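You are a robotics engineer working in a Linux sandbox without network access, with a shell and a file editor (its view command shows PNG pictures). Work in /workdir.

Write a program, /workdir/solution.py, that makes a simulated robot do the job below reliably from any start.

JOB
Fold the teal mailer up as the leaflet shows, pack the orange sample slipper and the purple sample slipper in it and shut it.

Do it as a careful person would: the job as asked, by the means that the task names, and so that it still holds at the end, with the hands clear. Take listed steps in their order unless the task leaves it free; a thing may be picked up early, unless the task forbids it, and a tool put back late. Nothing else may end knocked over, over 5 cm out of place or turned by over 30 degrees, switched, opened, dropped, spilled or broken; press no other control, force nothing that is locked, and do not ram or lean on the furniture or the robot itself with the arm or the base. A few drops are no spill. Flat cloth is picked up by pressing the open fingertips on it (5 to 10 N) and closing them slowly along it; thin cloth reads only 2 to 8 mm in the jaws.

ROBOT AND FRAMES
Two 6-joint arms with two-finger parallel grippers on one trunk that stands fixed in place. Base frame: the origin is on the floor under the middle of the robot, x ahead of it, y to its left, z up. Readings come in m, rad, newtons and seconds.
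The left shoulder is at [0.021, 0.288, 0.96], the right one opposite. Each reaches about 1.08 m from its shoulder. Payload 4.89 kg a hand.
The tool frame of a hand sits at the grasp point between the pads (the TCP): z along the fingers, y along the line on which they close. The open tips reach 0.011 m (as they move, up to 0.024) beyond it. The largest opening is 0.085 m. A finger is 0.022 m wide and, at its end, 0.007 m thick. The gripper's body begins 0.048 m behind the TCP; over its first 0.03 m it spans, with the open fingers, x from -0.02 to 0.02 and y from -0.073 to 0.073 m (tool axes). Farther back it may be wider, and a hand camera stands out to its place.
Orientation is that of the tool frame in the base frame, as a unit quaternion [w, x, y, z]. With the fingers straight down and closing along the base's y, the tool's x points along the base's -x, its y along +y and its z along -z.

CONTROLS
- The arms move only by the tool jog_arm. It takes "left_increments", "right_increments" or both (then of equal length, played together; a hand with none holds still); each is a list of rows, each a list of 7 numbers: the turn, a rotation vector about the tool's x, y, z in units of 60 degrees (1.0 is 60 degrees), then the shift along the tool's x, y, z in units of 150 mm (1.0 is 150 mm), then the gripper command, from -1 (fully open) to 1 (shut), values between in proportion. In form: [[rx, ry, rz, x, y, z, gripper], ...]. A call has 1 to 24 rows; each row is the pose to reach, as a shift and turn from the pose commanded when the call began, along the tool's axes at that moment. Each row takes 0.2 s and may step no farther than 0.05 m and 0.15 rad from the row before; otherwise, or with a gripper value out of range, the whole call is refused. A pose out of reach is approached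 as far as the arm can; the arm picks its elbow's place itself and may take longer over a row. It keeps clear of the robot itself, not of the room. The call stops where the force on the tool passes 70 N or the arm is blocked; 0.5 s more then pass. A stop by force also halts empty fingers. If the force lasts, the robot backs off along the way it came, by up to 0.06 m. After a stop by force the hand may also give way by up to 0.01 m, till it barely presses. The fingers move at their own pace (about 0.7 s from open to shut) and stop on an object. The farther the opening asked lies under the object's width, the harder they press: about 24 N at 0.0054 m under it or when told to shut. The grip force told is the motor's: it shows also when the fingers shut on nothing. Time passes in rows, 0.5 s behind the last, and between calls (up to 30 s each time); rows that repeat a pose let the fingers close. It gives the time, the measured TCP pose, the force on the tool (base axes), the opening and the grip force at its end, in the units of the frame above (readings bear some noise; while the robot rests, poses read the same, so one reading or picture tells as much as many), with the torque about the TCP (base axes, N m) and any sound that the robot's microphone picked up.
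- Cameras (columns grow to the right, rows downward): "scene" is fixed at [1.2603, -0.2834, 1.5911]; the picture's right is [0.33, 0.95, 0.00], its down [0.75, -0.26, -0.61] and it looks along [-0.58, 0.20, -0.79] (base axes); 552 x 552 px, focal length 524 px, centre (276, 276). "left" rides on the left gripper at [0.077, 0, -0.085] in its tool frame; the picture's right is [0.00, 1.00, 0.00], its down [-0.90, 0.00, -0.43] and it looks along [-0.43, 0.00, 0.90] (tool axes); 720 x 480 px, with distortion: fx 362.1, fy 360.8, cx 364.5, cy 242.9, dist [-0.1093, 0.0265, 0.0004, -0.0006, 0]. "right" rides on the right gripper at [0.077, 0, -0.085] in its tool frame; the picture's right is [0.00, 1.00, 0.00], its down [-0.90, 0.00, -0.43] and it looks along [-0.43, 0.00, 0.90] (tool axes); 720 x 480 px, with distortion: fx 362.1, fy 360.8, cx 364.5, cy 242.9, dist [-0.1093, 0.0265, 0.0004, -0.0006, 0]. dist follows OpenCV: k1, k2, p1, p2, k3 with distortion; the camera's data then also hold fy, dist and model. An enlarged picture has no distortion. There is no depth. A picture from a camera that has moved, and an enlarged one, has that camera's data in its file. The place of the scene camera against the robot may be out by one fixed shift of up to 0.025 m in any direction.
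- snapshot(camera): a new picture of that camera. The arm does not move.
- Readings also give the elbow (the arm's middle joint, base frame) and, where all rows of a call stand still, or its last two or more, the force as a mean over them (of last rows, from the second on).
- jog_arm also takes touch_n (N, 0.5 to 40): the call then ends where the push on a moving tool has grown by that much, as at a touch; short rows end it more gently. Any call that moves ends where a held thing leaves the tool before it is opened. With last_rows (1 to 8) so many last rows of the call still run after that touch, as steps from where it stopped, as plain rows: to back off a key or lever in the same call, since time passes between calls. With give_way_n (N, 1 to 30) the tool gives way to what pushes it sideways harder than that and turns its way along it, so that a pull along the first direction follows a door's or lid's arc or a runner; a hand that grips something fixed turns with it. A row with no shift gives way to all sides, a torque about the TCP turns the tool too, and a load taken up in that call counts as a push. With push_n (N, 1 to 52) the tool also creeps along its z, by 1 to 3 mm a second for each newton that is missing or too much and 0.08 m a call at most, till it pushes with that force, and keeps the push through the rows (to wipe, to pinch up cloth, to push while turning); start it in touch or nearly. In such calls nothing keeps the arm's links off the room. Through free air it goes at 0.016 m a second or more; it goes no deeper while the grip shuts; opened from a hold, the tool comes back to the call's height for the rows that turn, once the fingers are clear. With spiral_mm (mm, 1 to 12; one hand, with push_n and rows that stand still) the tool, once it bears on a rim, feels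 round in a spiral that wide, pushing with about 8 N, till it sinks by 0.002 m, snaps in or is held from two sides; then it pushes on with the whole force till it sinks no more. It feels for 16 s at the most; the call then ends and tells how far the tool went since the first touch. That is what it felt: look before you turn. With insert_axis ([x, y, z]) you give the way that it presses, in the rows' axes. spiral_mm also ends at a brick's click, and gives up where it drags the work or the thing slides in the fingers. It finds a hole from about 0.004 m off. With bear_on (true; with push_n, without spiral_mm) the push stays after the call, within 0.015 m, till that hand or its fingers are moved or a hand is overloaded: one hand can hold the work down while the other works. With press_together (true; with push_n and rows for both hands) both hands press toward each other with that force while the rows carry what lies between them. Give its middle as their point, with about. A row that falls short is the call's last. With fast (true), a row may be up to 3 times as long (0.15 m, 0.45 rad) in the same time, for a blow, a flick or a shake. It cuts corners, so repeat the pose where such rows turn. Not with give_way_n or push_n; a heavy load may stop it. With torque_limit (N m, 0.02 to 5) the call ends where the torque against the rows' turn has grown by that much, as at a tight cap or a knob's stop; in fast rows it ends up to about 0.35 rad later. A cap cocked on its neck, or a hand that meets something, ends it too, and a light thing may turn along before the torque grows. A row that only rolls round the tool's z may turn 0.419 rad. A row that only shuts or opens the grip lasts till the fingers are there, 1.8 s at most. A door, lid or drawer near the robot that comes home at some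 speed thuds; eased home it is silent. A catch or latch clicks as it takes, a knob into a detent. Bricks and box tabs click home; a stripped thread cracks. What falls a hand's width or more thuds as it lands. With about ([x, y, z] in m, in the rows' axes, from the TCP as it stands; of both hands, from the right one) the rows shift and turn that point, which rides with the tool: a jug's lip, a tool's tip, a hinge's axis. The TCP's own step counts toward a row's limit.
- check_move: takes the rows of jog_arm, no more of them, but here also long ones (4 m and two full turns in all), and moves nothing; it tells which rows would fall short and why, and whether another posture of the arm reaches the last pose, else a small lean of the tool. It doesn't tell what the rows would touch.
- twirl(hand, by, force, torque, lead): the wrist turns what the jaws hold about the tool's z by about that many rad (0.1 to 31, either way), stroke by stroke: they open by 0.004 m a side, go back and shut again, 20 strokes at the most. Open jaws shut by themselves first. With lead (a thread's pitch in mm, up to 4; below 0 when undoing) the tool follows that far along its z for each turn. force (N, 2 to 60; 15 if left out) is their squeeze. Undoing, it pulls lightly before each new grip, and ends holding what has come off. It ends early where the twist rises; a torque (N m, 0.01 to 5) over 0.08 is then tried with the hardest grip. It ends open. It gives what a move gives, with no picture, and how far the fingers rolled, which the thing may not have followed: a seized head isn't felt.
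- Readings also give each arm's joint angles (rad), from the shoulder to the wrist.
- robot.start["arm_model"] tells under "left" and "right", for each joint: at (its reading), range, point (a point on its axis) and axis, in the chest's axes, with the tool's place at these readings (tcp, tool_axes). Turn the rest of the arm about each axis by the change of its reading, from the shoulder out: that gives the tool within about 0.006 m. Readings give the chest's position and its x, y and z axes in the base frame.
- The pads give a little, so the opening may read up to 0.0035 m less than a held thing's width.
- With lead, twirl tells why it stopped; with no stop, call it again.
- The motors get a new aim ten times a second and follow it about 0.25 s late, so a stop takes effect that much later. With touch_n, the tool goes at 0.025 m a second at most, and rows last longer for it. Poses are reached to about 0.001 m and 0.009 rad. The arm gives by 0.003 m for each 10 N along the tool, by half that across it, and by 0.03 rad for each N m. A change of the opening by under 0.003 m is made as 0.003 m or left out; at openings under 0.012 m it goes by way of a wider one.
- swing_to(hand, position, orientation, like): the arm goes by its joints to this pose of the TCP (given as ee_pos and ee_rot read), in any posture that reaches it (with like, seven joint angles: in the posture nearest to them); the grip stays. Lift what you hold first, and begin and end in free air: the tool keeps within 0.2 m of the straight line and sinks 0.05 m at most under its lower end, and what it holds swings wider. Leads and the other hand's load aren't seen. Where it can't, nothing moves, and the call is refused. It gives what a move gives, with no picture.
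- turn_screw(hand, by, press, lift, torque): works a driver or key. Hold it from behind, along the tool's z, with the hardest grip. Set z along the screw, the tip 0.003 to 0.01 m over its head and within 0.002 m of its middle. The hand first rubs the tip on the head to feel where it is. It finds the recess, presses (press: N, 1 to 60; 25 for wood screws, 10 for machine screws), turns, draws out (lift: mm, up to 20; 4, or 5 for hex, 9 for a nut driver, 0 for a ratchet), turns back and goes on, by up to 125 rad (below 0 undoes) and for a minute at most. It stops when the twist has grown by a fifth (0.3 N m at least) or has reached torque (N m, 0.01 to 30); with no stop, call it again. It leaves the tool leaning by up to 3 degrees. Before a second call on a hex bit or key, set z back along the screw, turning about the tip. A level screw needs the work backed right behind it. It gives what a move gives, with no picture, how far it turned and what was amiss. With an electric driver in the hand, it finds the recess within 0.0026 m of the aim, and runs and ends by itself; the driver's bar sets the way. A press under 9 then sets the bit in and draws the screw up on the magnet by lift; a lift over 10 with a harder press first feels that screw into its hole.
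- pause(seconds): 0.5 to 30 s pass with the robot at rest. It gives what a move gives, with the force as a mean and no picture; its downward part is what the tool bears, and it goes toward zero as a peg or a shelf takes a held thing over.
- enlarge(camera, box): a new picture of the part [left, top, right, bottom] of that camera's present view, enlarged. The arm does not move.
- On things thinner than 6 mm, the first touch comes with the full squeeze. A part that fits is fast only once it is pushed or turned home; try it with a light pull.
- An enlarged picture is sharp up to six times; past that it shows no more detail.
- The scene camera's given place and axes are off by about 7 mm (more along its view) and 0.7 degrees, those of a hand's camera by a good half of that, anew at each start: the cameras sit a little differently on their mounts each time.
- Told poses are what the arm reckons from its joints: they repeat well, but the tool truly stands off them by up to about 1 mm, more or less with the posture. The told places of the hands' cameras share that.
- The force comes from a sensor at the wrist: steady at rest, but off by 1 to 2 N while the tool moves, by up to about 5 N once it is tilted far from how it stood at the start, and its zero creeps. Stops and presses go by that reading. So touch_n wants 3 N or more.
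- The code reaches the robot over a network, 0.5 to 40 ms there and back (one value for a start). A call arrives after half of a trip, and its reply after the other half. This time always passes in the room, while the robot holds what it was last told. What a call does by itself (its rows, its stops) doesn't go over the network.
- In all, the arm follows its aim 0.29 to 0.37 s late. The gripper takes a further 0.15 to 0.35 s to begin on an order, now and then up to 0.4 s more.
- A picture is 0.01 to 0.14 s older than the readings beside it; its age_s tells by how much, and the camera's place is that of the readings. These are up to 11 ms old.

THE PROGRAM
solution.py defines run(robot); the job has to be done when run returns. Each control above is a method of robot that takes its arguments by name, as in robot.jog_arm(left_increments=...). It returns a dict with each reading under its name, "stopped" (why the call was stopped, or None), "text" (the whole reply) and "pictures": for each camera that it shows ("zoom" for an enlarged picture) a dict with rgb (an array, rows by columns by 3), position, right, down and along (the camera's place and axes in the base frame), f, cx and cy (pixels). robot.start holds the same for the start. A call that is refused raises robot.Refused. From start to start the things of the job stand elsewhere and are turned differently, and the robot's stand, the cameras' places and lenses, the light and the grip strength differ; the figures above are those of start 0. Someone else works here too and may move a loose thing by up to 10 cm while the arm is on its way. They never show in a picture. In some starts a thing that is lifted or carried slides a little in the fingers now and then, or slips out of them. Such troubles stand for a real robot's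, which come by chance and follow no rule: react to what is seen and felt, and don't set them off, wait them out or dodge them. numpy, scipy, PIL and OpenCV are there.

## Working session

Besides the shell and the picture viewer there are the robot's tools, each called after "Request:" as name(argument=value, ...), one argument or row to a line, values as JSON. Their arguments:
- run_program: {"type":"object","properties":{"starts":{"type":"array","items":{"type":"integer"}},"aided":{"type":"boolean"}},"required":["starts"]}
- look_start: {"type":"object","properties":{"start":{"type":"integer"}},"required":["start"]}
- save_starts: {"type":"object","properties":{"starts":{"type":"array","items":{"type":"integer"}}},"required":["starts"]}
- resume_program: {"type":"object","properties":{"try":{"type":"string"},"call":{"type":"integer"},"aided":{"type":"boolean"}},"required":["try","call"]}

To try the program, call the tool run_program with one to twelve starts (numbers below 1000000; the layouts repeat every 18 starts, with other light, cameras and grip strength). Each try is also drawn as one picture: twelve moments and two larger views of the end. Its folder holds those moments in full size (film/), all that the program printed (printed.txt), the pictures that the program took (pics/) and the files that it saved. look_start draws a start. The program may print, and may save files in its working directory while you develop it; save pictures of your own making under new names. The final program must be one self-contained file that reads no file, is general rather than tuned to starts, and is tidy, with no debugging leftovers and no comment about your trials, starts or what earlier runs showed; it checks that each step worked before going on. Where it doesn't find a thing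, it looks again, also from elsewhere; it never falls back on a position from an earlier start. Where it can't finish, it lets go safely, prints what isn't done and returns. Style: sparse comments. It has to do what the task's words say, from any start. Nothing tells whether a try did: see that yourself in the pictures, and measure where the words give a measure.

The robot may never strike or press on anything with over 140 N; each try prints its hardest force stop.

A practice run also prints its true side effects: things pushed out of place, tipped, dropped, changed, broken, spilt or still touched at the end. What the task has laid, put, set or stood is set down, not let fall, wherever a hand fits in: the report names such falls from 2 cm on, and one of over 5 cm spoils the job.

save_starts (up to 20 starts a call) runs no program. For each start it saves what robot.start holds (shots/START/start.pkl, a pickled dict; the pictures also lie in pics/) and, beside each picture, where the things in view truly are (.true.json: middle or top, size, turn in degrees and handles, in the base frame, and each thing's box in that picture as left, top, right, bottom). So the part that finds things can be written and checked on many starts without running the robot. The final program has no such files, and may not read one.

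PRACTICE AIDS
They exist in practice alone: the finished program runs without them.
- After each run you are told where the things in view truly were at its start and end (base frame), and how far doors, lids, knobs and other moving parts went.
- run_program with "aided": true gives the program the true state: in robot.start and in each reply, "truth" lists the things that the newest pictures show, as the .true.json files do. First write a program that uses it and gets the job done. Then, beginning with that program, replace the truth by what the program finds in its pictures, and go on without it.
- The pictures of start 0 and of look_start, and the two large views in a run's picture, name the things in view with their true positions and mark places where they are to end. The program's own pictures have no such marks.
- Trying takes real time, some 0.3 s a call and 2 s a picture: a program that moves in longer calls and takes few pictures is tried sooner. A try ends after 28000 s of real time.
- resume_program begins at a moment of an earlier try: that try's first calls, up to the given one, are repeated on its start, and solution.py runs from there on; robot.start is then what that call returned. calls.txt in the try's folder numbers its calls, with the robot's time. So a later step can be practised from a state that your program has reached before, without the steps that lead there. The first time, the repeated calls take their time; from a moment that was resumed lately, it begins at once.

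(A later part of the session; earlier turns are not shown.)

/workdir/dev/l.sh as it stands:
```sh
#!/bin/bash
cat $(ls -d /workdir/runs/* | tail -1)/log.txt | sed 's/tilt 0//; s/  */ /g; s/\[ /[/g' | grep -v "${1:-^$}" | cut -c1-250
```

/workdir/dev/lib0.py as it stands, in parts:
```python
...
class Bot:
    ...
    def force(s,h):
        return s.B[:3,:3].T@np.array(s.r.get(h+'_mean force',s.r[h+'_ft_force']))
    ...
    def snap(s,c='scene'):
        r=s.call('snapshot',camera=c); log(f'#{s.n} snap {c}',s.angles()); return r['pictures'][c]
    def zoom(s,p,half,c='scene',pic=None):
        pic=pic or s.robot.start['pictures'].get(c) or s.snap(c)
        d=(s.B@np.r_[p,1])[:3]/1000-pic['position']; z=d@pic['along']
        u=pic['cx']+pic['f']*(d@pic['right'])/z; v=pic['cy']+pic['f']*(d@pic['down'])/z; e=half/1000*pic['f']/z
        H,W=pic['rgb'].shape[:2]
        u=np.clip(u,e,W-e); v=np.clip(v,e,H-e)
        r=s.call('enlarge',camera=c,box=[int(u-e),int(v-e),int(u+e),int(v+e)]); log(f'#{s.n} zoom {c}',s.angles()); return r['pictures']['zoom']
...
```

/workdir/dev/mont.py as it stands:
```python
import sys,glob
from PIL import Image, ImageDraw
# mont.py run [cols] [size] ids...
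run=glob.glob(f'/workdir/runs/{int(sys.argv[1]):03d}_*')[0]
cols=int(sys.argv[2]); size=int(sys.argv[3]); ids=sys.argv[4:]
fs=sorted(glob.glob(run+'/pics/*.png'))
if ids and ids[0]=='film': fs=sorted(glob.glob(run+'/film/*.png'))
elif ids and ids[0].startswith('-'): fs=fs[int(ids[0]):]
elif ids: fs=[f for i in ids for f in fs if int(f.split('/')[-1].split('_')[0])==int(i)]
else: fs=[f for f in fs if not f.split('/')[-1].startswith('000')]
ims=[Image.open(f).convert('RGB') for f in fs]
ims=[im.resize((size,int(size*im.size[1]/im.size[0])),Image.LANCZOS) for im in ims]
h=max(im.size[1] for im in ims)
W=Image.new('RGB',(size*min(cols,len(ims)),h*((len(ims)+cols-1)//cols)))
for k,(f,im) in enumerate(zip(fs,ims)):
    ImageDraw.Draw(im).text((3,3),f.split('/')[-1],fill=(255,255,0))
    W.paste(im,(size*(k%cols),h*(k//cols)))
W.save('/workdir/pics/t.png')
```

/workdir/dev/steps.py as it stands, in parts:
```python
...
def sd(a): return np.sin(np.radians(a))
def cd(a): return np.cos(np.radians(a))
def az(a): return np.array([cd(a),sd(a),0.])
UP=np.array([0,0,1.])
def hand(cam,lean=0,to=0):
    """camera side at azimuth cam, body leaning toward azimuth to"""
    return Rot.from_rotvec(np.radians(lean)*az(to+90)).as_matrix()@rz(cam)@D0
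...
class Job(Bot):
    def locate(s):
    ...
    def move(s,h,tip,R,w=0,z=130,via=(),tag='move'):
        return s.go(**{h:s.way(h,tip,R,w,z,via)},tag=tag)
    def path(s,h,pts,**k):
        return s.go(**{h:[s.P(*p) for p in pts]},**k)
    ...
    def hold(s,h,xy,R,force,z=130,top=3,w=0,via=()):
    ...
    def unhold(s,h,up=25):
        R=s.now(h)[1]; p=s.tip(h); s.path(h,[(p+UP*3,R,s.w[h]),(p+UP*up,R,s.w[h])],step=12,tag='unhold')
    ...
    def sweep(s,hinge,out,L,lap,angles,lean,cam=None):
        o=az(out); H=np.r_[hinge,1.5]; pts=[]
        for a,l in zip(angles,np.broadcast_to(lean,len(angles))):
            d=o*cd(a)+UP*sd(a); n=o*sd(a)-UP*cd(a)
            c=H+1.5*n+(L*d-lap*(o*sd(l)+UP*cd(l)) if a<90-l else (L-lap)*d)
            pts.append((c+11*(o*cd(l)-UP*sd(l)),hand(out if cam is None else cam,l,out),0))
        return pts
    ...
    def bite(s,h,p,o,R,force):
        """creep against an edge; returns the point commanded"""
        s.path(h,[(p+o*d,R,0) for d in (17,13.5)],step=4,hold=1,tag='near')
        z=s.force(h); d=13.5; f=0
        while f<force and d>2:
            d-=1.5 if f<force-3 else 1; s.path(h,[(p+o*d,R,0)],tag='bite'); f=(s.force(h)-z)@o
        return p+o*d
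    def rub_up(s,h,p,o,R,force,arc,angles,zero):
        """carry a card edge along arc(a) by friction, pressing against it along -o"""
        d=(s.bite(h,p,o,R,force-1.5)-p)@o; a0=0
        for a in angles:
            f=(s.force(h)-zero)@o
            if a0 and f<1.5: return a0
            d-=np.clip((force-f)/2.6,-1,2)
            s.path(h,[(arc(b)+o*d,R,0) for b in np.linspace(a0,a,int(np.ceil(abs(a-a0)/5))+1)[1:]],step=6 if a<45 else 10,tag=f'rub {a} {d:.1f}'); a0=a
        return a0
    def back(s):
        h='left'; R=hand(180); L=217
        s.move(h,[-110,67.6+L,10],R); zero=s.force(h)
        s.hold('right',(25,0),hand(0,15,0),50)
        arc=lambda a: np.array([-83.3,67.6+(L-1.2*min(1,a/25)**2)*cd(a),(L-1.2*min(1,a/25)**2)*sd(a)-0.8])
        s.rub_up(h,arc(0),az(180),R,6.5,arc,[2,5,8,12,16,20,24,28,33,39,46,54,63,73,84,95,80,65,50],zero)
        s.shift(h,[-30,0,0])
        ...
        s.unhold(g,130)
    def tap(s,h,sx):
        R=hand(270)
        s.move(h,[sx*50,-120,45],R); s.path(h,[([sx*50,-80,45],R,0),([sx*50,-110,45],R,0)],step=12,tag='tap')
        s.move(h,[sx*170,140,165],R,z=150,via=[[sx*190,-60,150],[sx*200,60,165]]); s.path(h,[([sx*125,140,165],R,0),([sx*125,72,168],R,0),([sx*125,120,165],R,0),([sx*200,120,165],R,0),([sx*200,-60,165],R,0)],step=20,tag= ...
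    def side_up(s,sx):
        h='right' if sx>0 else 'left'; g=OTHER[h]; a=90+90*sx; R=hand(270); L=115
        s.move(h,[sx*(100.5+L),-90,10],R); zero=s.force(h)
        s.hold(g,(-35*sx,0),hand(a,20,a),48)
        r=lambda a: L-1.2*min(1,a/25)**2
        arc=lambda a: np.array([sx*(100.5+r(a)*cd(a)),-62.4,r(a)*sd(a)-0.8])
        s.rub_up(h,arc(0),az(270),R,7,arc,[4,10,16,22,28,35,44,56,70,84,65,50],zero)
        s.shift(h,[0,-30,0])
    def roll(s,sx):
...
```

Request:
resume_program(
  try="021_start4",
  call=80,
  aided=true,
)

```text
start 4: the program ran to its end; ended at 313 s after 76 calls; force stops 0; side effects: gift box is still touched; picture: runs/022_start4/film.png
truly, at the start (base frame, m): teal mailer middle [0.698, 0.018, 0.741], turned -5.0 degrees; orange sample slipper middle [0.366, -0.021, 0.761], turned -50.0 degrees; teal mailer inside top [0.698, 0.022, 0.743], turned -5.0 degrees; purple sample slipper middle [0.955, 0.184, 0.761], turned -9.0 degrees; teal mailer left lid wing middle [0.6, 0.226, 0.741], turned to 0.0 degrees (shut 90.0, open 0.0); teal mailer lid middle [0.713, 0.215, 0.741], turned to -0.0 degrees (shut 90.0, open 0.0); teal mailer left back ear middle [0.578, 0.126, 0.741], turned to 0.0 degrees (shut 90.0, open 0.0); teal mailer tuck flap middle [0.721, 0.31, 0.741], turned to -0.0 degrees (shut 90.0, open 0.0); teal mailer back wall middle [0.706, 0.117, 0.741], turned to -0.0 degrees (shut 90.0, open 0.0); mailer leaflet middle [0.656, 0.509, 0.873], turned 12.0 degrees; teal mailer left front ear middle [0.562, -0.071, 0.741], turned to -0.0 degrees (shut 90.0, open 0.0); teal mailer right lid wing middle [0.827, 0.208, 0.741], turned to 0.0 degrees (shut 90.0, open 0.0); teal mailer left outer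 wall middle [0.565, 0.028, 0.741], turned to 0.0 degrees (shut 90.0, open 0.0); teal mailer left wall top middle [0.529, 0.031, 0.741], turned to 0.0 degrees (shut 90.0, open 0.0); teal mailer front wall middle [0.69, -0.082, 0.741], turned to 0.0 degrees (shut 90.0, open 0.0); teal mailer left inner wall middle [0.494, 0.034, 0.741], turned to 0.0 degrees (shut 90.0, open 0.0)
truly, at the end (base frame, m): teal mailer middle [0.578, 0.072, 0.741], turned -64.0 degrees; teal mailer inside top [0.582, 0.073, 0.743], turned -64.0 degrees; purple sample slipper middle [0.955, 0.184, 0.761], turned -9.0 degrees; teal mailer left front ear middle [0.496, 0.139, 0.778], turned to 91.1 degrees (shut 90.0, open 0.0); teal mailer left back ear middle [0.582, 0.188, 0.783], turned to 80.1 degrees (shut 90.0, open 0.0); teal mailer front wall middle [0.512, 0.039, 0.773], turned to 79.8 degrees (shut 90.0, open 0.0); teal mailer left outer wall middle [0.519, 0.191, 0.742], turned to 0.0 degrees (shut 90.0, open 0.0); teal mailer back wall middle [0.652, 0.109, 0.77], turned to 61.6 degrees (shut 90.0, open 0.0); teal mailer left wall top middle [0.503, 0.223, 0.742], turned to 0.0 degrees (shut 90.0, open 0.0); teal mailer right front ear middle [0.583, -0.035, 0.778], turned to 90.3 degrees (shut 90.0, open 0.0); teal mailer right lid wing middle [0.745, 0.028, 0.858], turned to 0.1 degrees (shut 90.0, open 0.0); teal mailer right back ear middle [0.674, 0.005, 0.783], turned to 80.0 degrees (shut 90.0, open 0.0); teal mailer lid middle [0.694, 0.129, 0.857], turned to 0.1 degrees (shut 90.0, open 0.0); teal mailer left inner wall middle [0.487, 0.255, 0.742], turned to -0.0 degrees (shut 90.0, open 0.0); teal mailer left lid wing middle [0.644, 0.232, 0.858], turned to 0.1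 degrees (shut 90.0, open 0.0); teal mailer right outer wall middle [0.637, -0.048, 0.744], turned to 3.7 degrees (shut 90.0, open 0.0)
truly, parts that move: teal mailer left lid wing turns from 90 (shut) to 0 (open) degrees: 0 at the start, 0 to 0.1 on the way, 0.1 at the end; teal mailer lid turns from 90 (shut) to 0 (open) degrees: -0 at the start, -0 to 7.8 on the way, 0.1 at the end; teal mailer left back ear turns from 90 (shut) to 0 (open) degrees: 0 at the start, -30 to 153.1 on the way, 80.1 at the end; teal mailer tuck flap turns from 90 (shut) to 0 (open) degrees: -0 at the start, -0 to 1.4 on the way, 1.3 at the end; teal mailer back wall turns from 90 (shut) to 0 (open) degrees: -0 at the start, -0 to 149.8 on the way, 61.6 at the end; teal mailer left front ear turns from 90 (shut) to 0 (open) degrees: -0 at the start, -17.2 to 171.9 on the way, 91.1 at the end; teal mailer right lid wing turns from 90 (shut) to 0 (open) degrees: 0 at the start, 0 to 0.1 on the way, 0.1 at the end; teal mailer left outer wall turns from 90 (shut) to 0 (open) degrees: 0 at the start, 0 to 0.1 on the way, 0 at the end
```

```bash
cd /workdir; dev/l.sh ' hold \| bite \|snap\| move ' 
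```

```text
located [571. 69.6] -64.9
#8 t=184 ear L[-35.1 -0. 5.8] f[2. -0. 18.3] w0 R[54. -55.2 26.3] f[0.8 0.5 -0.4] w0 F=75 B=78 lfe=-17 rfe=172 lbe=-13 rbe=-13 Lid=1 | box [-0.4 0.2 1. ] yaw -65.0 
#9 t=187 off L[-35.1 -0. 5.8] f[2.4 0.1 18.1] w0 R[101.8 -27.9 111.5] f[-0.1 0. -0.4] w0 F=75 B=78 lfe=-17 rfe=91 lbe=-13 rbe=-13 Lid=1 | box [-0.4 0.2 1. ] yaw -65.0 
#11 t=195 ear L[-38. -0.1 5.6] f[-5.7 -0.8 20.1] w0 R[53.2 55.6 26.5] f[1.1 -0.9 -0.1] w0 F=75 B=71 lfe=-17 rfe=90 lbe=-13 rbe=153 | box [-6.3 4. 1. ] yaw -59.0 
#12 t=198 off L[-38. 0. 5.6] f[-5.6 -0.8 19.9] w0 R[93.7 27.2 112.4] f[-0.3 -0.1 -0.4] w0 F=75 B=71 lfe=-17 rfe=90 lbe=-13 rbe=80 | box [-6.3 4. 1. ] yaw -59.0 
#14 t=203 unhold L[-37.9 -0.1 135.6] f[0.2 -1.2 0.1] w0 R[199.4 -29.3 149.9] f[-0.4 -0.1 -0.6] w0 F=75 B=71 lfe=-17 rfe=90 lbe=-13 rbe=80 Tk=1 | box [-6.3 4. 1. ] yaw -59.0 
#16 zoom scene F=75 B=71 lfe=-17 rfe=90 lbe=-13 rbe=80 Tk=1 | box [-6.3 4. 1. ] yaw -59.0 
located [571.9 76.7] -59.1
#21 t=219 ear L[-53.7 -59.9 28.1] f[-0.3 0.3 0.5] w0 R[34.6 -0.6 5.9] f[0.3 -0.4 19.2] w0 F=66 B=71 lfe=172 rfe=90 lbe=-13 rbe=80 | box [-0.2 0.2 1. ] yaw -59.0 
#22 t=222 off L[-101.7 -32.9 117.5] f[0.6 -0.2 -0.3] w0 R[34.6 -0.6 5.9] f[0.5 -0.4 19. ] w0 F=66 B=71 lfe=91 rfe=90 rbe=80 | box [-0.2 0.2 1. ] yaw -59.0 
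#24 t=230 ear L[-54. 60.7 27.2] f[-0.5 -2. 0.4] w0 R[37.6 -1. 5.8] f[6.4 -2.1 19.4] w0 F=66 B=61 lfe=91 rfe=90 lbe=153 rbe=80 | box [8. 2.3 1. ] yaw -64.0 
#25 t=233 off L[-93.7 32. 117.3] f[0.8 -1.4 -0.2] w0 R[37.6 -1. 5.8] f[6.7 -2.1 18.9] w0 F=66 B=61 lfe=91 rfe=90 lbe=80 rbe=80 | box [8. 2.3 1. ] yaw -64.0 
#27 t=239 unhold L[-199.1 -30.7 149.8] f[0.8 0.1 0.8] w0 R[37.1 -1. 135.4] f[-0.4 -0.5 -0.7] w0 F=66 B=62 lfe=91 rfe=90 lbe=80 rbe=80 Tk=1 | box [7.5 1.5 1. ] yaw -64.0 
#29 zoom scene F=66 B=62 lfe=91 rfe=90 lbe=80 rbe=80 Tk=1 | box [7.5 1.5 1. ] yaw -64.0 
located [577.1 70.9] -64.4
#35 t=255 tap L[-34.6 -0.1 5.8] f[1.5 0.1 19.6] w0 R[50.3 -110.6 45.2] f[0.7 0.5 -0.7] w0 F=80 B=62 lfe=91 rfe=90 lbe=80 rbe=80 | box [-0.1 -0.1 1. ] yaw -64.0 
#37 t=264 tap L[-34.6 -0.1 5.8] f[1.9 0.4 19.6] w0 R[200.2 -59. 165.3] f[0.8 0.1 -0.5] w0 F=80 B=62 lfe=91 rfe=90 lbe=80 rbe=80 | box [-0.1 -0.1 1. ] yaw -64.0 
#38 t=268 unhold L[-34.4 -0.1 135.9] f[0.3 -0.7 0.1] w0 R[200.1 -58.7 165. ] f[0.3 0.3 -0.5] w0 F=80 B=62 lfe=91 rfe=90 lbe=80 rbe=80 Tk=1 | box [-0.1 -0.1 1. ] yaw -64.0 
#40 zoom scene F=80 B=62 lfe=91 rfe=90 lbe=80 rbe=80 Tk=1 | box [-0.1 -0.1 1. ] yaw -64.0 
located [576.9 71.1] -64.4
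#47 t=279 near L[-34.5 0.2 5.6] f[0.7 0.2 47.7] w0 R[214.8 -76.3 -0.2] f[0.4 0.4 -0.6] w0 F=80 B=62 lfe=91 rfe=90 lbe=80 rbe=80 | box [0.1 0.1 1. ] yaw -64.0 
#52 t=284 rub 4 7.6 L[-34.6 0.3 5.6] f[0.3 0.5 48.1] w0 R[215.3 -71.4 6.2] f[2. -4.5 -1.1] w0 F=80 B=62 lfe=91 rfe=90 lbe=80 rbe=80 rO=4 | box [0.1 0.1 1. ] yaw -64.0 
#53 t=286 rub 10 6.8 L[-34.6 0.3 5.6] f[0.2 0.5 48.2] w0 R[213.8 -70.8 18. ] f[0.8 -5.2 -2.1] w0 F=80 B=62 lfe=91 rfe=90 lbe=80 rbe=80 rO=9 rT=1 rI=1 | box [0.6 1. 1. ] yaw -64.0 
#54 t=287 rub 16 6.3 L[-34.6 0.5 5.6] f[0.6 1.2 48.2] w0 R[211.3 -70.1 29.3] f[2. -5.6 -1.5] w0 F=80 B=62 lfe=91 rfe=90 lbe=80 rbe=80 rO=13 rT=4 rI=2 | box [-0.3 1.4 1. ] yaw -64.0 
#55 t=288 rub 22 5.9 L[-34.6 0.5 5.6] f[-0. 1.1 48.1] w0 R[207. -69.9 40.7] f[2.1 -5.3 -1.7] w0 F=80 B=62 lfe=91 rfe=90 lbe=80 rbe=80 rO=18 rT=5 rI=4 | box [-0.3 1.4 1. ] yaw -64.0 
#56 t=290 rub 28 5.4 L[-34.6 0.5 5.6] f[-0.1 0.6 48.3] w0 R[200.6 -66.6 53. ] f[0.8 0.1 -0.8] w0 F=80 B=62 lfe=91 rfe=90 lbe=80 rbe=80 rO=4 | box [-0.3 1.4 1. ] yaw -64.0 
#57 t=290 L[-34.6 0.5 5.6] f[-0.2 1.3 48.1] w0 R[200.4 -97.4 52.6] f[0.4 0.2 -0.6] w0 F=80 B=62 lfe=91 rfe=90 lbe=80 rbe=80 rO=4 | box [-0.3 1.4 1. ] yaw -64.0 
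#59 t=297 raise L[-34.7 0.6 5.6] f[0.9 0.5 48.1] w0 R[140.2 -0.2 115. ] f[0.7 0. -0.5] w56 F=80 B=62 lfe=91 rfe=90 lbe=80 rbe=80 rO=4 | box [-0.3 1.4 1. ] yaw -64.0 
#60 t=299 roll L[-34.6 0.5 5.6] f[0.8 0.5 48.2] w0 R[98.2 -0.1 103.6] f[0.6 0.1 -1. ] w56 F=80 B=62 lfe=91 rfe=90 lbe=80 rbe=80 rO=4 | box [-0.3 1.4 1. ] yaw -64.0 
#61 t=300 roll L[-34.6 0.5 5.6] f[0.6 0.4 48.3] w0 R[79.5 -0.2 69.3] f[0.4 0.3 -0.1] w56 F=80 B=62 lfe=91 rfe=90 lbe=80 rbe=80 rO=4 | box [-0.3 1.4 1. ] yaw -64.0 
#63 zoom scene F=80 B=62 lfe=91 rfe=90 lbe=80 rbe=80 rO=4 | box [-0.3 1.4 1. ] yaw -64.0 
#64 t=302 down -15 L[-34.6 0.5 5.6] f[0.8 0.5 48.3] w0 R[77.7 -0.3 57.4] f[0.5 0.1 -0.3] w52 F=80 B=62 lfe=91 rfe=90 lbe=80 rbe=80 rO=4 | box [-0.3 1.4 1. ] yaw -64.0 
#65 t=303 down -30 L[-34.6 0.5 5.6] f[1.1 0.6 48.6] w0 R[80.8 0. 46.7] f[0.6 0.5 -0.3] w47 F=80 B=62 lfe=91 rfe=90 lbe=80 rbe=80 rO=4 | box [-0.3 1.4 1. ] yaw -64.0 
#66 t=304 down -45 L[-34.6 0.5 5.6] f[0.8 0.2 48.5] w0 R[83.6 0.1 38.1] f[0.4 0.1 -0.5] w40 F=80 B=62 lfe=91 rfe=90 lbe=80 rbe=80 rO=4 | box [-0.3 1.4 1. ] yaw -64.0 
#67 t=306 down -60 L[-34.6 0.5 5.6] f[0.9 0.3 48.3] w0 R[88.5 -0.1 32.2] f[-0.1 -0.3 -0.2] w31 F=80 B=62 lfe=91 rfe=90 lbe=80 rbe=80 rO=4 | box [-0.3 1.4 1. ] yaw -64.0 
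#68 t=307 down -75 L[-34.6 0.5 5.6] f[0.8 0.3 48.4] w0 R[93.9 -0.6 28.5] f[0.3 -0.3 -0.4] w20 F=80 B=62 lfe=91 rfe=90 lbe=80 rbe=80 rO=4 | box [-0.3 1.4 1. ] yaw -64.0 
#69 t=308 pinch L[-34.6 0.5 5.6] f[0.8 0.5 48.4] w0 R[96.7 0. 27.4] f[-0.1 0.2 -0.6] w12 F=80 B=62 lfe=91 rfe=90 lbe=80 rbe=80 rO=4 | box [-0.3 1.4 1. ] yaw -64.0 
#70 t=310 pinch L[-34.6 0.5 5.6] f[0.8 0.6 48.4] w0 R[97. -0.4 27.7] f[-0.1 -0.8 0.6] w3 F=80 B=62 lfe=91 rfe=90 lbe=80 rbe=80 rO=4 | box [-0.3 1.4 1. ] yaw -64.0 
#72 zoom scene F=80 B=62 lfe=91 rfe=90 lbe=80 rbe=80 rO=4 | box [-0.3 1.4 1. ] yaw -64.0 
#73 t=312 open L[-34.6 0.5 5.6] f[0.7 0.5 48.5] w0 R[96.7 -0.3 27.6] f[-0.3 -0.1 -0.4] w30 F=80 B=62 lfe=91 rfe=90 lbe=80 rbe=80 rO=4 | box [-0.3 1.4 1. ] yaw -64.0 
#74 t=313 L[-34.6 0.5 5.6] f[1. 1. 47.8] w0 R[96.3 0. 157.4] f[0.3 -0.4 -0.9] w30 F=80 B=62 lfe=91 rfe=90 lbe=80 rbe=80 rO=4 | box [-0.3 1.4 1. ] yaw -64.0 
#76 zoom scene F=80 B=62 lfe=91 rfe=90 lbe=80 rbe=80 rO=4 | box [-0.3 1.4 1. ] yaw -64.0 
```

```bash
cd /workdir; python3 - <<'E'
s=open('/workdir/dev/steps.py').read()
i=s.index("    def rub_up("); j=s.index("    def back(s):")
s=s[:i]+'''    def rub_up(s,h,hinge,out,L,o,force,angles,zero):
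        """carry a card's side edge round its hinge by friction, pressing against it along -o"""
        R=hand(np.degrees(np.arctan2(o[1],o[0]))); H=np.r_[hinge,-0.8]; e=lambda a: az(out)*cd(a)+UP*sd(a)
        p=H+e(0)*L; d=(s.bite(h,p,o,R,force-2)-p)@o; a0=0; r=L
        for a in angles:
            f=s.force(h)-zero
            if a0 and f@o<1.5: return a0
            d-=np.clip((force-f@o)/1.8,-1,2); r0=r
            r+=np.clip(f@e(a0)/3,-1,1)*(a0>0)
            n=int(np.ceil(abs(a-a0)/5))
            s.path(h,[(H+e(a0+(a-a0)*k)*(r0+(r-r0)*k)+o*d,R,0) for k in np.arange(1,n+1)/n],step=6 if a<45 else 10,tag=f'rub {a} {d:.1f} {r:.1f}'); a0=a
        return a0
'''+s[j:]
s=s.replace("""        arc=lambda a: np.array([-83.3,67.6+(L-1.2*min(1,a/25)**2)*cd(a),(L-1.2*min(1,a/25)**2)*sd(a)-0.8])
        s.rub_up(h,arc(0),az(180),R,6.5,arc,[""","        s.rub_up(h,(-83.3,67.6),90,L,az(180),7,[")
s=s.replace("""        r=lambda a: L-1.2*min(1,a/25)**2
        arc=lambda a: np.array([sx*(100.5+r(a)*cd(a)),-62.4,r(a)*sd(a)-0.8])
        s.rub_up(h,arc(0),az(270),R,7,arc,[4,10,16,22,28,35,44,56,70,84,65,50],zero)
""","""        if s.rub_up(h,(sx*100.5,-62.4),90-90*sx,L,az(270),9,[4,10,16,22,28,35,44,56,70,84,65,50],zero)!=50: raise RuntimeError('slip')
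""")
i=s.index("    def tap(s,h,sx):"); j=s.index("    def side_up")
s=s[:i]+'''    def tap(s,h,sx):
        R=hand(270)
        s.move(h,[sx*50,-120,45],R); s.path(h,[([sx*50,-80,45],R,0),([sx*50,-110,45],R,0)],step=12,tag='tap')
    def tap_back(s,h,sx):
        pts=s.sweep((sx*40,67.6),90,254.4,20,np.arange(52,96,5.),0,cam=270)
        s.move(h,pts[0][0],pts[0][1],z=290)
        s.path(h,pts,step=20,hold=2,tag='tap'); s.path(h,[(pts[-3][0]+UP*20,pts[0][1],0),(pts[-3][0]+UP*60,pts[0][1],0)],tag='off')
        s.move(h,[sx*200,-60,150],hand(270),z=290)
'''+s[j:]
open('/workdir/dev/steps.py','w').write(s)
E
cat > solution.py <<'E'
import sys; sys.path.insert(0,'/workdir/dev')
from steps import *
def run(robot):
    b=Job(robot); b.snap(); b.locate()
    b.hold('left',(-35,0),hand(180,20,180),20); b.tap_back('right',1); b.unhold('left',20); b.snap(); b.locate()
    b.side_up(1); b.roll(1); b.zoom([60,0,50],150)
E
sed -i 's/s.hold(g,(-35\*sx,0),hand(a,20,a),48)/s.hold(g,(-35*sx,0),hand(a,20,a),48,z=20)/' dev/steps.py; sed -n 116,120p runs/022*/calls.txt
```

```text
116 259.2 s jog_arm
117 264.5 s jog_arm
118 267.8 s jog_arm
119 267.8 s snapshot
120 267.8 s enlarge
```

Request:
resume_program(
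  try="022_start4",
  call=118,
  aided=true,
)

```text
start 4: the program crashed; ended at 276 s after 5 calls; force stops 0; side effects: gift box is still touched; picture: runs/023_start4/film.png
truly, at the start (base frame, m): teal mailer middle [0.698, 0.018, 0.741], turned -5.0 degrees; orange sample slipper middle [0.366, -0.021, 0.761], turned -50.0 degrees; teal mailer inside top [0.698, 0.022, 0.743], turned -5.0 degrees; purple sample slipper middle [0.955, 0.184, 0.761], turned -9.0 degrees; teal mailer left lid wing middle [0.6, 0.226, 0.741], turned to 0.0 degrees (shut 90.0, open 0.0); teal mailer lid middle [0.713, 0.215, 0.741], turned to -0.0 degrees (shut 90.0, open 0.0); teal mailer left back ear middle [0.578, 0.126, 0.741], turned to 0.0 degrees (shut 90.0, open 0.0); teal mailer tuck flap middle [0.721, 0.31, 0.741], turned to -0.0 degrees (shut 90.0, open 0.0); teal mailer back wall middle [0.706, 0.117, 0.741], turned to -0.0 degrees (shut 90.0, open 0.0); mailer leaflet middle [0.656, 0.509, 0.873], turned 12.0 degrees; teal mailer left front ear middle [0.562, -0.071, 0.741], turned to -0.0 degrees (shut 90.0, open 0.0); teal mailer right lid wing middle [0.827, 0.208, 0.741], turned to 0.0 degrees (shut 90.0, open 0.0); teal mailer left outer wall middle [0.565, 0.028, 0.741], turned to 0.0 degrees (shut 90.0, open 0.0); teal mailer left wall top middle [0.529, 0.031, 0.741], turned to 0.0 degrees (shut 90.0, open 0.0); teal mailer front wall middle [0.69, -0.082, 0.741], turned to 0.0 degrees (shut 90.0, open 0.0); teal mailer left inner wall middle [0.494, 0.034, 0.741], turned to 0.0 degrees (shut 90.0, open 0.0)
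truly, at the end (base frame, m): teal mailer middle [0.577, 0.071, 0.741], turned -64.0 degrees; orange sample slipper middle [0.366, -0.021, 0.761], turned -50.0 degrees; teal mailer inside top [0.581, 0.073, 0.743], turned -64.0 degrees; purple sample slipper middle [0.955, 0.184, 0.761], turned -9.0 degrees; teal mailer left front ear middle [0.496, 0.14, 0.778], turned to 91.2 degrees (shut 90.0, open 0.0); teal mailer left back ear middle [0.583, 0.188, 0.783], turned to 80.2 degrees (shut 90.0, open 0.0); teal mailer front wall middle [0.511, 0.039, 0.773], turned to 79.8 degrees (shut 90.0, open 0.0); teal mailer back wall middle [0.652, 0.107, 0.77], turned to 61.6 degrees (shut 90.0, open 0.0); teal mailer left outer wall middle [0.519, 0.191, 0.742], turned to 0.0 degrees (shut 90.0, open 0.0); teal mailer left wall top middle [0.504, 0.224, 0.742], turned to 0.0 degrees (shut 90.0, open 0.0); teal mailer tuck flap middle [0.734, 0.147, 0.94], turned to 1.3 degrees (shut 90.0, open 0.0); teal mailer right front ear middle [0.581, -0.035, 0.778], turned to 90.4 degrees (shut 90.0, open 0.0); teal mailer right back ear middle [0.672, 0.003, 0.783], turned to 80.0 degrees (shut 90.0, open 0.0); teal mailer lid middle [0.694, 0.127, 0.857], turned to 0.1 degrees (shut 90.0, open 0.0); teal mailer left inner wall middle [0.488, 0.255, 0.742], turned to -0.0 degrees (shut 90.0, open 0.0); teal mailer left lid wing middle [0.645, 0.23, 0.858], turned to 0.1 degrees (shut 90.0, open 0.0)
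truly, parts that move: teal mailer left lid wing turns from 90 (shut) to 0 (open) degrees: 0 at the start, 0 to 0.1 on the way, 0.1 at the end; teal mailer lid turns from 90 (shut) to 0 (open) degrees: -0 at the start, -0 to 0.6 on the way, 0.1 at the end; teal mailer left back ear turns from 90 (shut) to 0 (open) degrees: 0 at the start, -13.2 to 153.1 on the way, 80.2 at the end; teal mailer tuck flap turns from 90 (shut) to 0 (open) degrees: -0 at the start, -0 to 1.4 on the way, 1.3 at the end; teal mailer back wall turns from 90 (shut) to 0 (open) degrees: -0 at the start, -0 to 77.6 on the way, 61.6 at the end; teal mailer left front ear turns from 90 (shut) to 0 (open) degrees: -0 at the start, -17.2 to 171.9 on the way, 91.2 at the end; teal mailer right lid wing turns from 90 (shut) to 0 (open) degrees: 0 at the start, 0 to 0.1 on the way, 0.1 at the end; teal mailer left outer wall turns from 90 (shut) to 0 (open) degrees: 0 at the start, 0 to 0.1 on the way, 0 at the end
Traceback (most recent call last):
  File "solution.py", line 5, in run
    b.hold('left',(-35,0),hand(180,20,180),20); b.tap_back('right',1); b.unhold('left',20); b.snap(); b.locate()
                                                ~~~~~~~~~~^^^^^^^^^^^
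  File "/workdir/dev/steps.py", line 170, in tap_back
    s.move(h,pts[0][0],pts[0][1],z=290)
    ~~~~~~^^^^^^^^^^^^^^^^^^^^^^^^^^^^^
  File "/workdir/dev/steps.py", line 50, in move
    return s.go(**{h:s.way(h,tip,R,w,z,via)},tag=tag)
           ~~~~^^^^^^^^^^^^^^^^^^^^^^^^^^^^^^^^^^^^^^
  File "/workdir/dev/lib0.py", line 101, in go
    if 'out of reach' in r['text']: raise RuntimeError('reach')
                                    ^^^^^^^^^^^^^^^^^^^^^^^^^^^
RuntimeError: reach
```

```bash
cd /workdir; dev/l.sh ' hold \| bite \|snap\| move ' | sed 's/ L\[[^w]*w0//; s/l[fb]e=[0-9]* //g'; python3 dev/mont.py 23 3 500 $(ls runs/023*/pics | grep zoom.png | cut -d_ -f1)
```

```text
located [576.9 71.1] -64.4
 ['right hand out of reach, approached as far as the arm can: row 14 (row 14: joint 3 at its end (1 is at the shoulder); short by 0.024 m and 0.0 rad)']
```

```bash
cd /workdir; cat > solution.py <<'E'
import sys; sys.path.insert(0,'/workdir/dev')
from steps import *
def run(robot):
    b=Job(robot); b.snap(); b.locate()
    b.move('left',[-200,-40,150],hand(270))
    b.hold('right',(35,0),hand(0,20,0),20); b.tap_back('left',-1); b.unhold('right',130); b.snap(); b.locate()
    b.side_up(1); b.roll(1); b.zoom([60,0,50],150)
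E
sed -i 's/s.hold(g,(-35\*sx,0),hand(a,20,a),48,z=20)/s.hold(g,(-35*sx,0),hand(a,20,a),48)/' dev/steps.py
```

```text
(no output)
```

Request:
resume_program(
  try="022_start4",
  call=118,
  aided=true,
)

```text
start 4: the program crashed; ended at 318 s after 26 calls; force stops 1, the hardest at 70 N; side effects: gift box is still touched; picture: runs/024_start4/film.png
truly, at the start (base frame, m): teal mailer middle [0.698, 0.018, 0.741], turned -5.0 degrees; orange sample slipper middle [0.366, -0.021, 0.761], turned -50.0 degrees; teal mailer inside top [0.698, 0.022, 0.743], turned -5.0 degrees; purple sample slipper middle [0.955, 0.184, 0.761], turned -9.0 degrees; teal mailer left lid wing middle [0.6, 0.226, 0.741], turned to 0.0 degrees (shut 90.0, open 0.0); teal mailer lid middle [0.713, 0.215, 0.741], turned to -0.0 degrees (shut 90.0, open 0.0); teal mailer left back ear middle [0.578, 0.126, 0.741], turned to 0.0 degrees (shut 90.0, open 0.0); teal mailer tuck flap middle [0.721, 0.31, 0.741], turned to -0.0 degrees (shut 90.0, open 0.0); teal mailer back wall middle [0.706, 0.117, 0.741], turned to -0.0 degrees (shut 90.0, open 0.0); mailer leaflet middle [0.656, 0.509, 0.873], turned 12.0 degrees; teal mailer left front ear middle [0.562, -0.071, 0.741], turned to -0.0 degrees (shut 90.0, open 0.0); teal mailer right lid wing middle [0.827, 0.208, 0.741], turned to 0.0 degrees (shut 90.0, open 0.0); teal mailer left outer wall middle [0.565, 0.028, 0.741], turned to 0.0 degrees (shut 90.0, open 0.0); teal mailer left wall top middle [0.529, 0.031, 0.741], turned to 0.0 degrees (shut 90.0, open 0.0); teal mailer front wall middle [0.69, -0.082, 0.741], turned to 0.0 degrees (shut 90.0, open 0.0); teal mailer left inner wall middle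 [0.494, 0.034, 0.741], turned to 0.0 degrees (shut 90.0, open 0.0)
truly, at the end (base frame, m): teal mailer middle [0.579, 0.073, 0.741], turned -62.0 degrees; orange sample slipper middle [0.366, -0.021, 0.761], turned -50.0 degrees; purple sample slipper middle [0.955, 0.184, 0.761], turned -9.0 degrees; teal mailer left front ear middle [0.496, 0.138, 0.778], turned to 91.1 degrees (shut 90.0, open 0.0); teal mailer left back ear middle [0.568, 0.183, 0.776], turned to 80.1 degrees (shut 90.0, open 0.0); teal mailer right inner wall middle [0.674, -0.109, 0.742], turned to 0.1 degrees (shut 90.0, open 0.0); teal mailer back wall middle [0.643, 0.106, 0.774], turned to 82.7 degrees (shut 90.0, open 0.0); teal mailer front wall middle [0.514, 0.039, 0.773], turned to 79.8 degrees (shut 90.0, open 0.0); teal mailer right wall top middle [0.658, -0.078, 0.742], turned to -0.1 degrees (shut 90.0, open 0.0); teal mailer left outer wall middle [0.517, 0.191, 0.742], turned to 0.1 degrees (shut 90.0, open 0.0); teal mailer right outer wall middle [0.641, -0.046, 0.742], turned to 0.2 degrees (shut 90.0, open 0.0); teal mailer right front ear middle [0.586, -0.034, 0.778], turned to 90.4 degrees (shut 90.0, open 0.0); teal mailer left wall top middle [0.501, 0.223, 0.742], turned to 0.0 degrees (shut 90.0, open 0.0); teal mailer lid middle [0.653, 0.111, 0.871], turned to 0.5 degrees (shut 90.0, open 0.0); teal mailer left lid wing middle [0.6, 0.212, 0.873], turned to 0.1 degrees (shut 90.0, open 0.0); teal mailer right back ear middle [0.664, 0.001, 0.776], turned to 80.0 degrees (shut 90.0, open 0.0)
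truly, parts that move: teal mailer left lid wing turns from 90 (shut) to 0 (open) degrees: 0 at the start, 0 to 0.1 on the way, 0.1 at the end; teal mailer lid turns from 90 (shut) to 0 (open) degrees: -0 at the start, -0 to 0.5 on the way, 0.5 at the end; teal mailer left back ear turns from 90 (shut) to 0 (open) degrees: 0 at the start, 0 to 80.2 on the way, 80.1 at the end; teal mailer tuck flap turns from 90 (shut) to 0 (open) degrees: -0 at the start, -0 to 1.3 on the way, 1.3 at the end; teal mailer back wall turns from 90 (shut) to 0 (open) degrees: -0 at the start, -0 to 91.5 on the way, 82.7 at the end; teal mailer left front ear turns from 90 (shut) to 0 (open) degrees: -0 at the start, -0 to 91.2 on the way, 91.1 at the end; teal mailer right lid wing turns from 90 (shut) to 0 (open) degrees: 0 at the start, 0 to 0.1 on the way, 0.1 at the end; teal mailer left outer wall turns from 90 (shut) to 0 (open) degrees: 0 at the start, 0 to 0.1 on the way, 0.1 at the end
Traceback (most recent call last):
  File "solution.py", line 7, in run
    b.side_up(1); b.roll(1); b.zoom([60,0,50],150)
    ~~~~~~~~~^^^
  File "/workdir/dev/steps.py", line 177, in side_up
    if s.rub_up(h,(sx*100.5,-62.4),90-90*sx,L,az(270),9,[4,10,16,22,28,35,44,56,70,84,65,50],zero)!=50: raise RuntimeError('slip')
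                                                                                                        ^^^^^^^^^^^^^^^^^^^^^^^^^^
RuntimeError: slip
```

```bash
cd /workdir; dev/l.sh ' hold \| bite \|snap\| move ' | sed 's/ L\[[^w]*w0//; s/l[fb]e=[0-9]* //g'; python3 dev/mont.py 24 3 500 $(ls runs/024*/pics | grep zoom.png | cut -d_ -f1)
```

```text
located [576.9 71.1] -64.4
#7 t=287 tap R[34.7 -0.2 5.8] f[0.3 0.2 19.7] w0 F=80 B=92 rfe=90 rbe=80 Tk=1 | box [0.1 0.1 1. ] yaw -64.0 
#8 t=288 off R[34.7 -0.2 5.8] f[-0.2 -0.2 19.4] w0 F=80 B=84 rfe=90 rbe=80 Tk=1 | box [0.1 0.1 1. ] yaw -64.0 
#10 t=294 unhold R[34.5 -1.3 135.7] f[0. -0.4 -0.7] w0 F=80 B=84 rfe=90 rbe=80 Tk=1 | box [0.1 0.1 1. ] yaw -64.0 
located [576.9 70.9] -64.5
#16 t=308 near R[215.2 -76.8 -0.5] f[-0.1 0. -0.7] w0 F=80 B=84 rfe=90 | box [-0. 0.1 1. ] yaw -64.0 
#26 t=318 rub 4 -0.5 115.0 R[215.5 -62.3 7.1] f[0.2 0.4 -0.6] w0 F=80 B=83 rfe=90 | box [-1. 2.8 1. ] yaw -62.0 
```

```bash
cd /workdir; dev/l.sh | sed 's/l[fb]e=[0-9]* //g; s/F=80 //; s/rfe=90 //' | sed -n '12,32p'
```

```text
#11 snap scene B=84 rbe=80 Tk=1 | box [0.1 0.1 1. ] yaw -64.0 
located [576.9 70.9] -64.5
#12 t=299 move L[-200. -60.5 149.8] f[0. -0.7 -0.2] w0 R[215.5 -90.7 10.1] f[0.2 -0.1 -0.5] w0 rbe=80 | box [-0. 0.1 1. ] yaw -64.0 
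#13 t=304 move L[-34.9 0.4 13.5] f[1.2 -0.8 -0.2] w0 R[215.5 -90.7 10.4] f[0.4 0.1 -0.6] w0 B=84 | box [-0. 0.1 1. ] yaw -64.0 
#14 t=305 hold L[-34.8 0.6 5.6] f[-3.5 -6.1 28.1] w0 R[215.5 -90.9 10.5] f[0.6 0.1 -0.7] w0 B=84 | box [-0. 0.1 1. ] yaw -64.0 
#15 t=306 hold L[-34.9 0.5 5.6] f[1.8 -1.4 47.7] w0 R[215.5 -91.1 10.6] f[0.4 0. 0. ] w0 B=84 | box [-0. 0.1 1. ] yaw -64.0 
#16 t=308 near L[-34.9 0.5 5.6] f[1.7 -1.8 47.5] w0 R[215.2 -76.8 -0.5] f[-0.1 0. -0.7] w0 B=84 | box [-0. 0.1 1. ] yaw -64.0 
#17 t=310 bite L[-34.9 0.5 5.6] f[1.7 -1.3 47.7] w0 R[215.6 -75.3 -0.9] f[0.1 -0.2 -0.4] w0 B=84 | box [-0. 0.1 1. ] yaw -64.0 
#18 t=311 bite L[-34.9 0.5 5.6] f[2. -1.5 47.5] w0 R[215.1 -73.8 -1.1] f[0.2 0. -0.7] w0 B=84 | box [-0. 0.1 1. ] yaw -64.0 
#19 t=312 bite L[-34.8 0.5 5.6] f[2.1 -1.6 47.9] w0 R[215. -73.2 -0.9] f[-0.7 -2.8 -0.4] w0 B=84 | box [-0. 0.1 1. ] yaw -64.0 
#20 t=312 bite L[-35.4 0.7 5.7] f[0.6 -1.3 47.4] w0 R[215.3 -71.5 -1.2] f[0.4 -5. 0.6] w0 B=83 | box [-0. 0.1 1. ] yaw -64.0 
#21 t=313 bite L[-35.4 0.8 5.7] f[0.6 -0.8 47.5] w0 R[215.4 -71. -1.1] f[1.5 -6.1 -0.6] w0 B=83 | box [-0. 0.1 1. ] yaw -64.0 
#22 t=314 bite L[-35.5 0.8 5.7] f[-0.2 -1.3 48. ] w0 R[215.2 -70.1 -0.6] f[1.6 -5.3 -0.1] w0 B=83 | box [-0.9 0.5 1. ] yaw -64.0 
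#23 t=315 bite L[-35.8 1.3 6.3] f[-0.6 -0.8 4.2] w0 R[215.3 -68.9 -1.7] f[0.4 -0.3 -0.6] w0 B=83 | box [-0.5 1.4 1. ] yaw -63.0 STOP in row 1 (left hand): the force on the tool passed its limit a
#24 t=316 bite L[-35.7 1.5 6.2] f[0.2 -0.2 3.9] w0 R[215.7 -65.8 -0.7] f[0.5 -0.7 -0.4] w0 B=83 | box [-0.5 1.4 1. ] yaw -63.0 
#25 t=317 bite L[-35.6 1.6 6.2] f[-0.1 0. 4. ] w0 R[215.5 -64.4 -0.6] f[0.3 -0.6 -0.9] w0 B=83 | box [-0.1 2.3 1. ] yaw -63.0 
#26 t=318 rub 4 -0.5 115.0 L[-35.6 1.6 6.2] f[0.2 0.2 3.9] w0 R[215.5 -62.3 7.1] f[0.2 0.4 -0.6] w0 B=83 | box [-1. 2.8 1. ] yaw -62.0 
```

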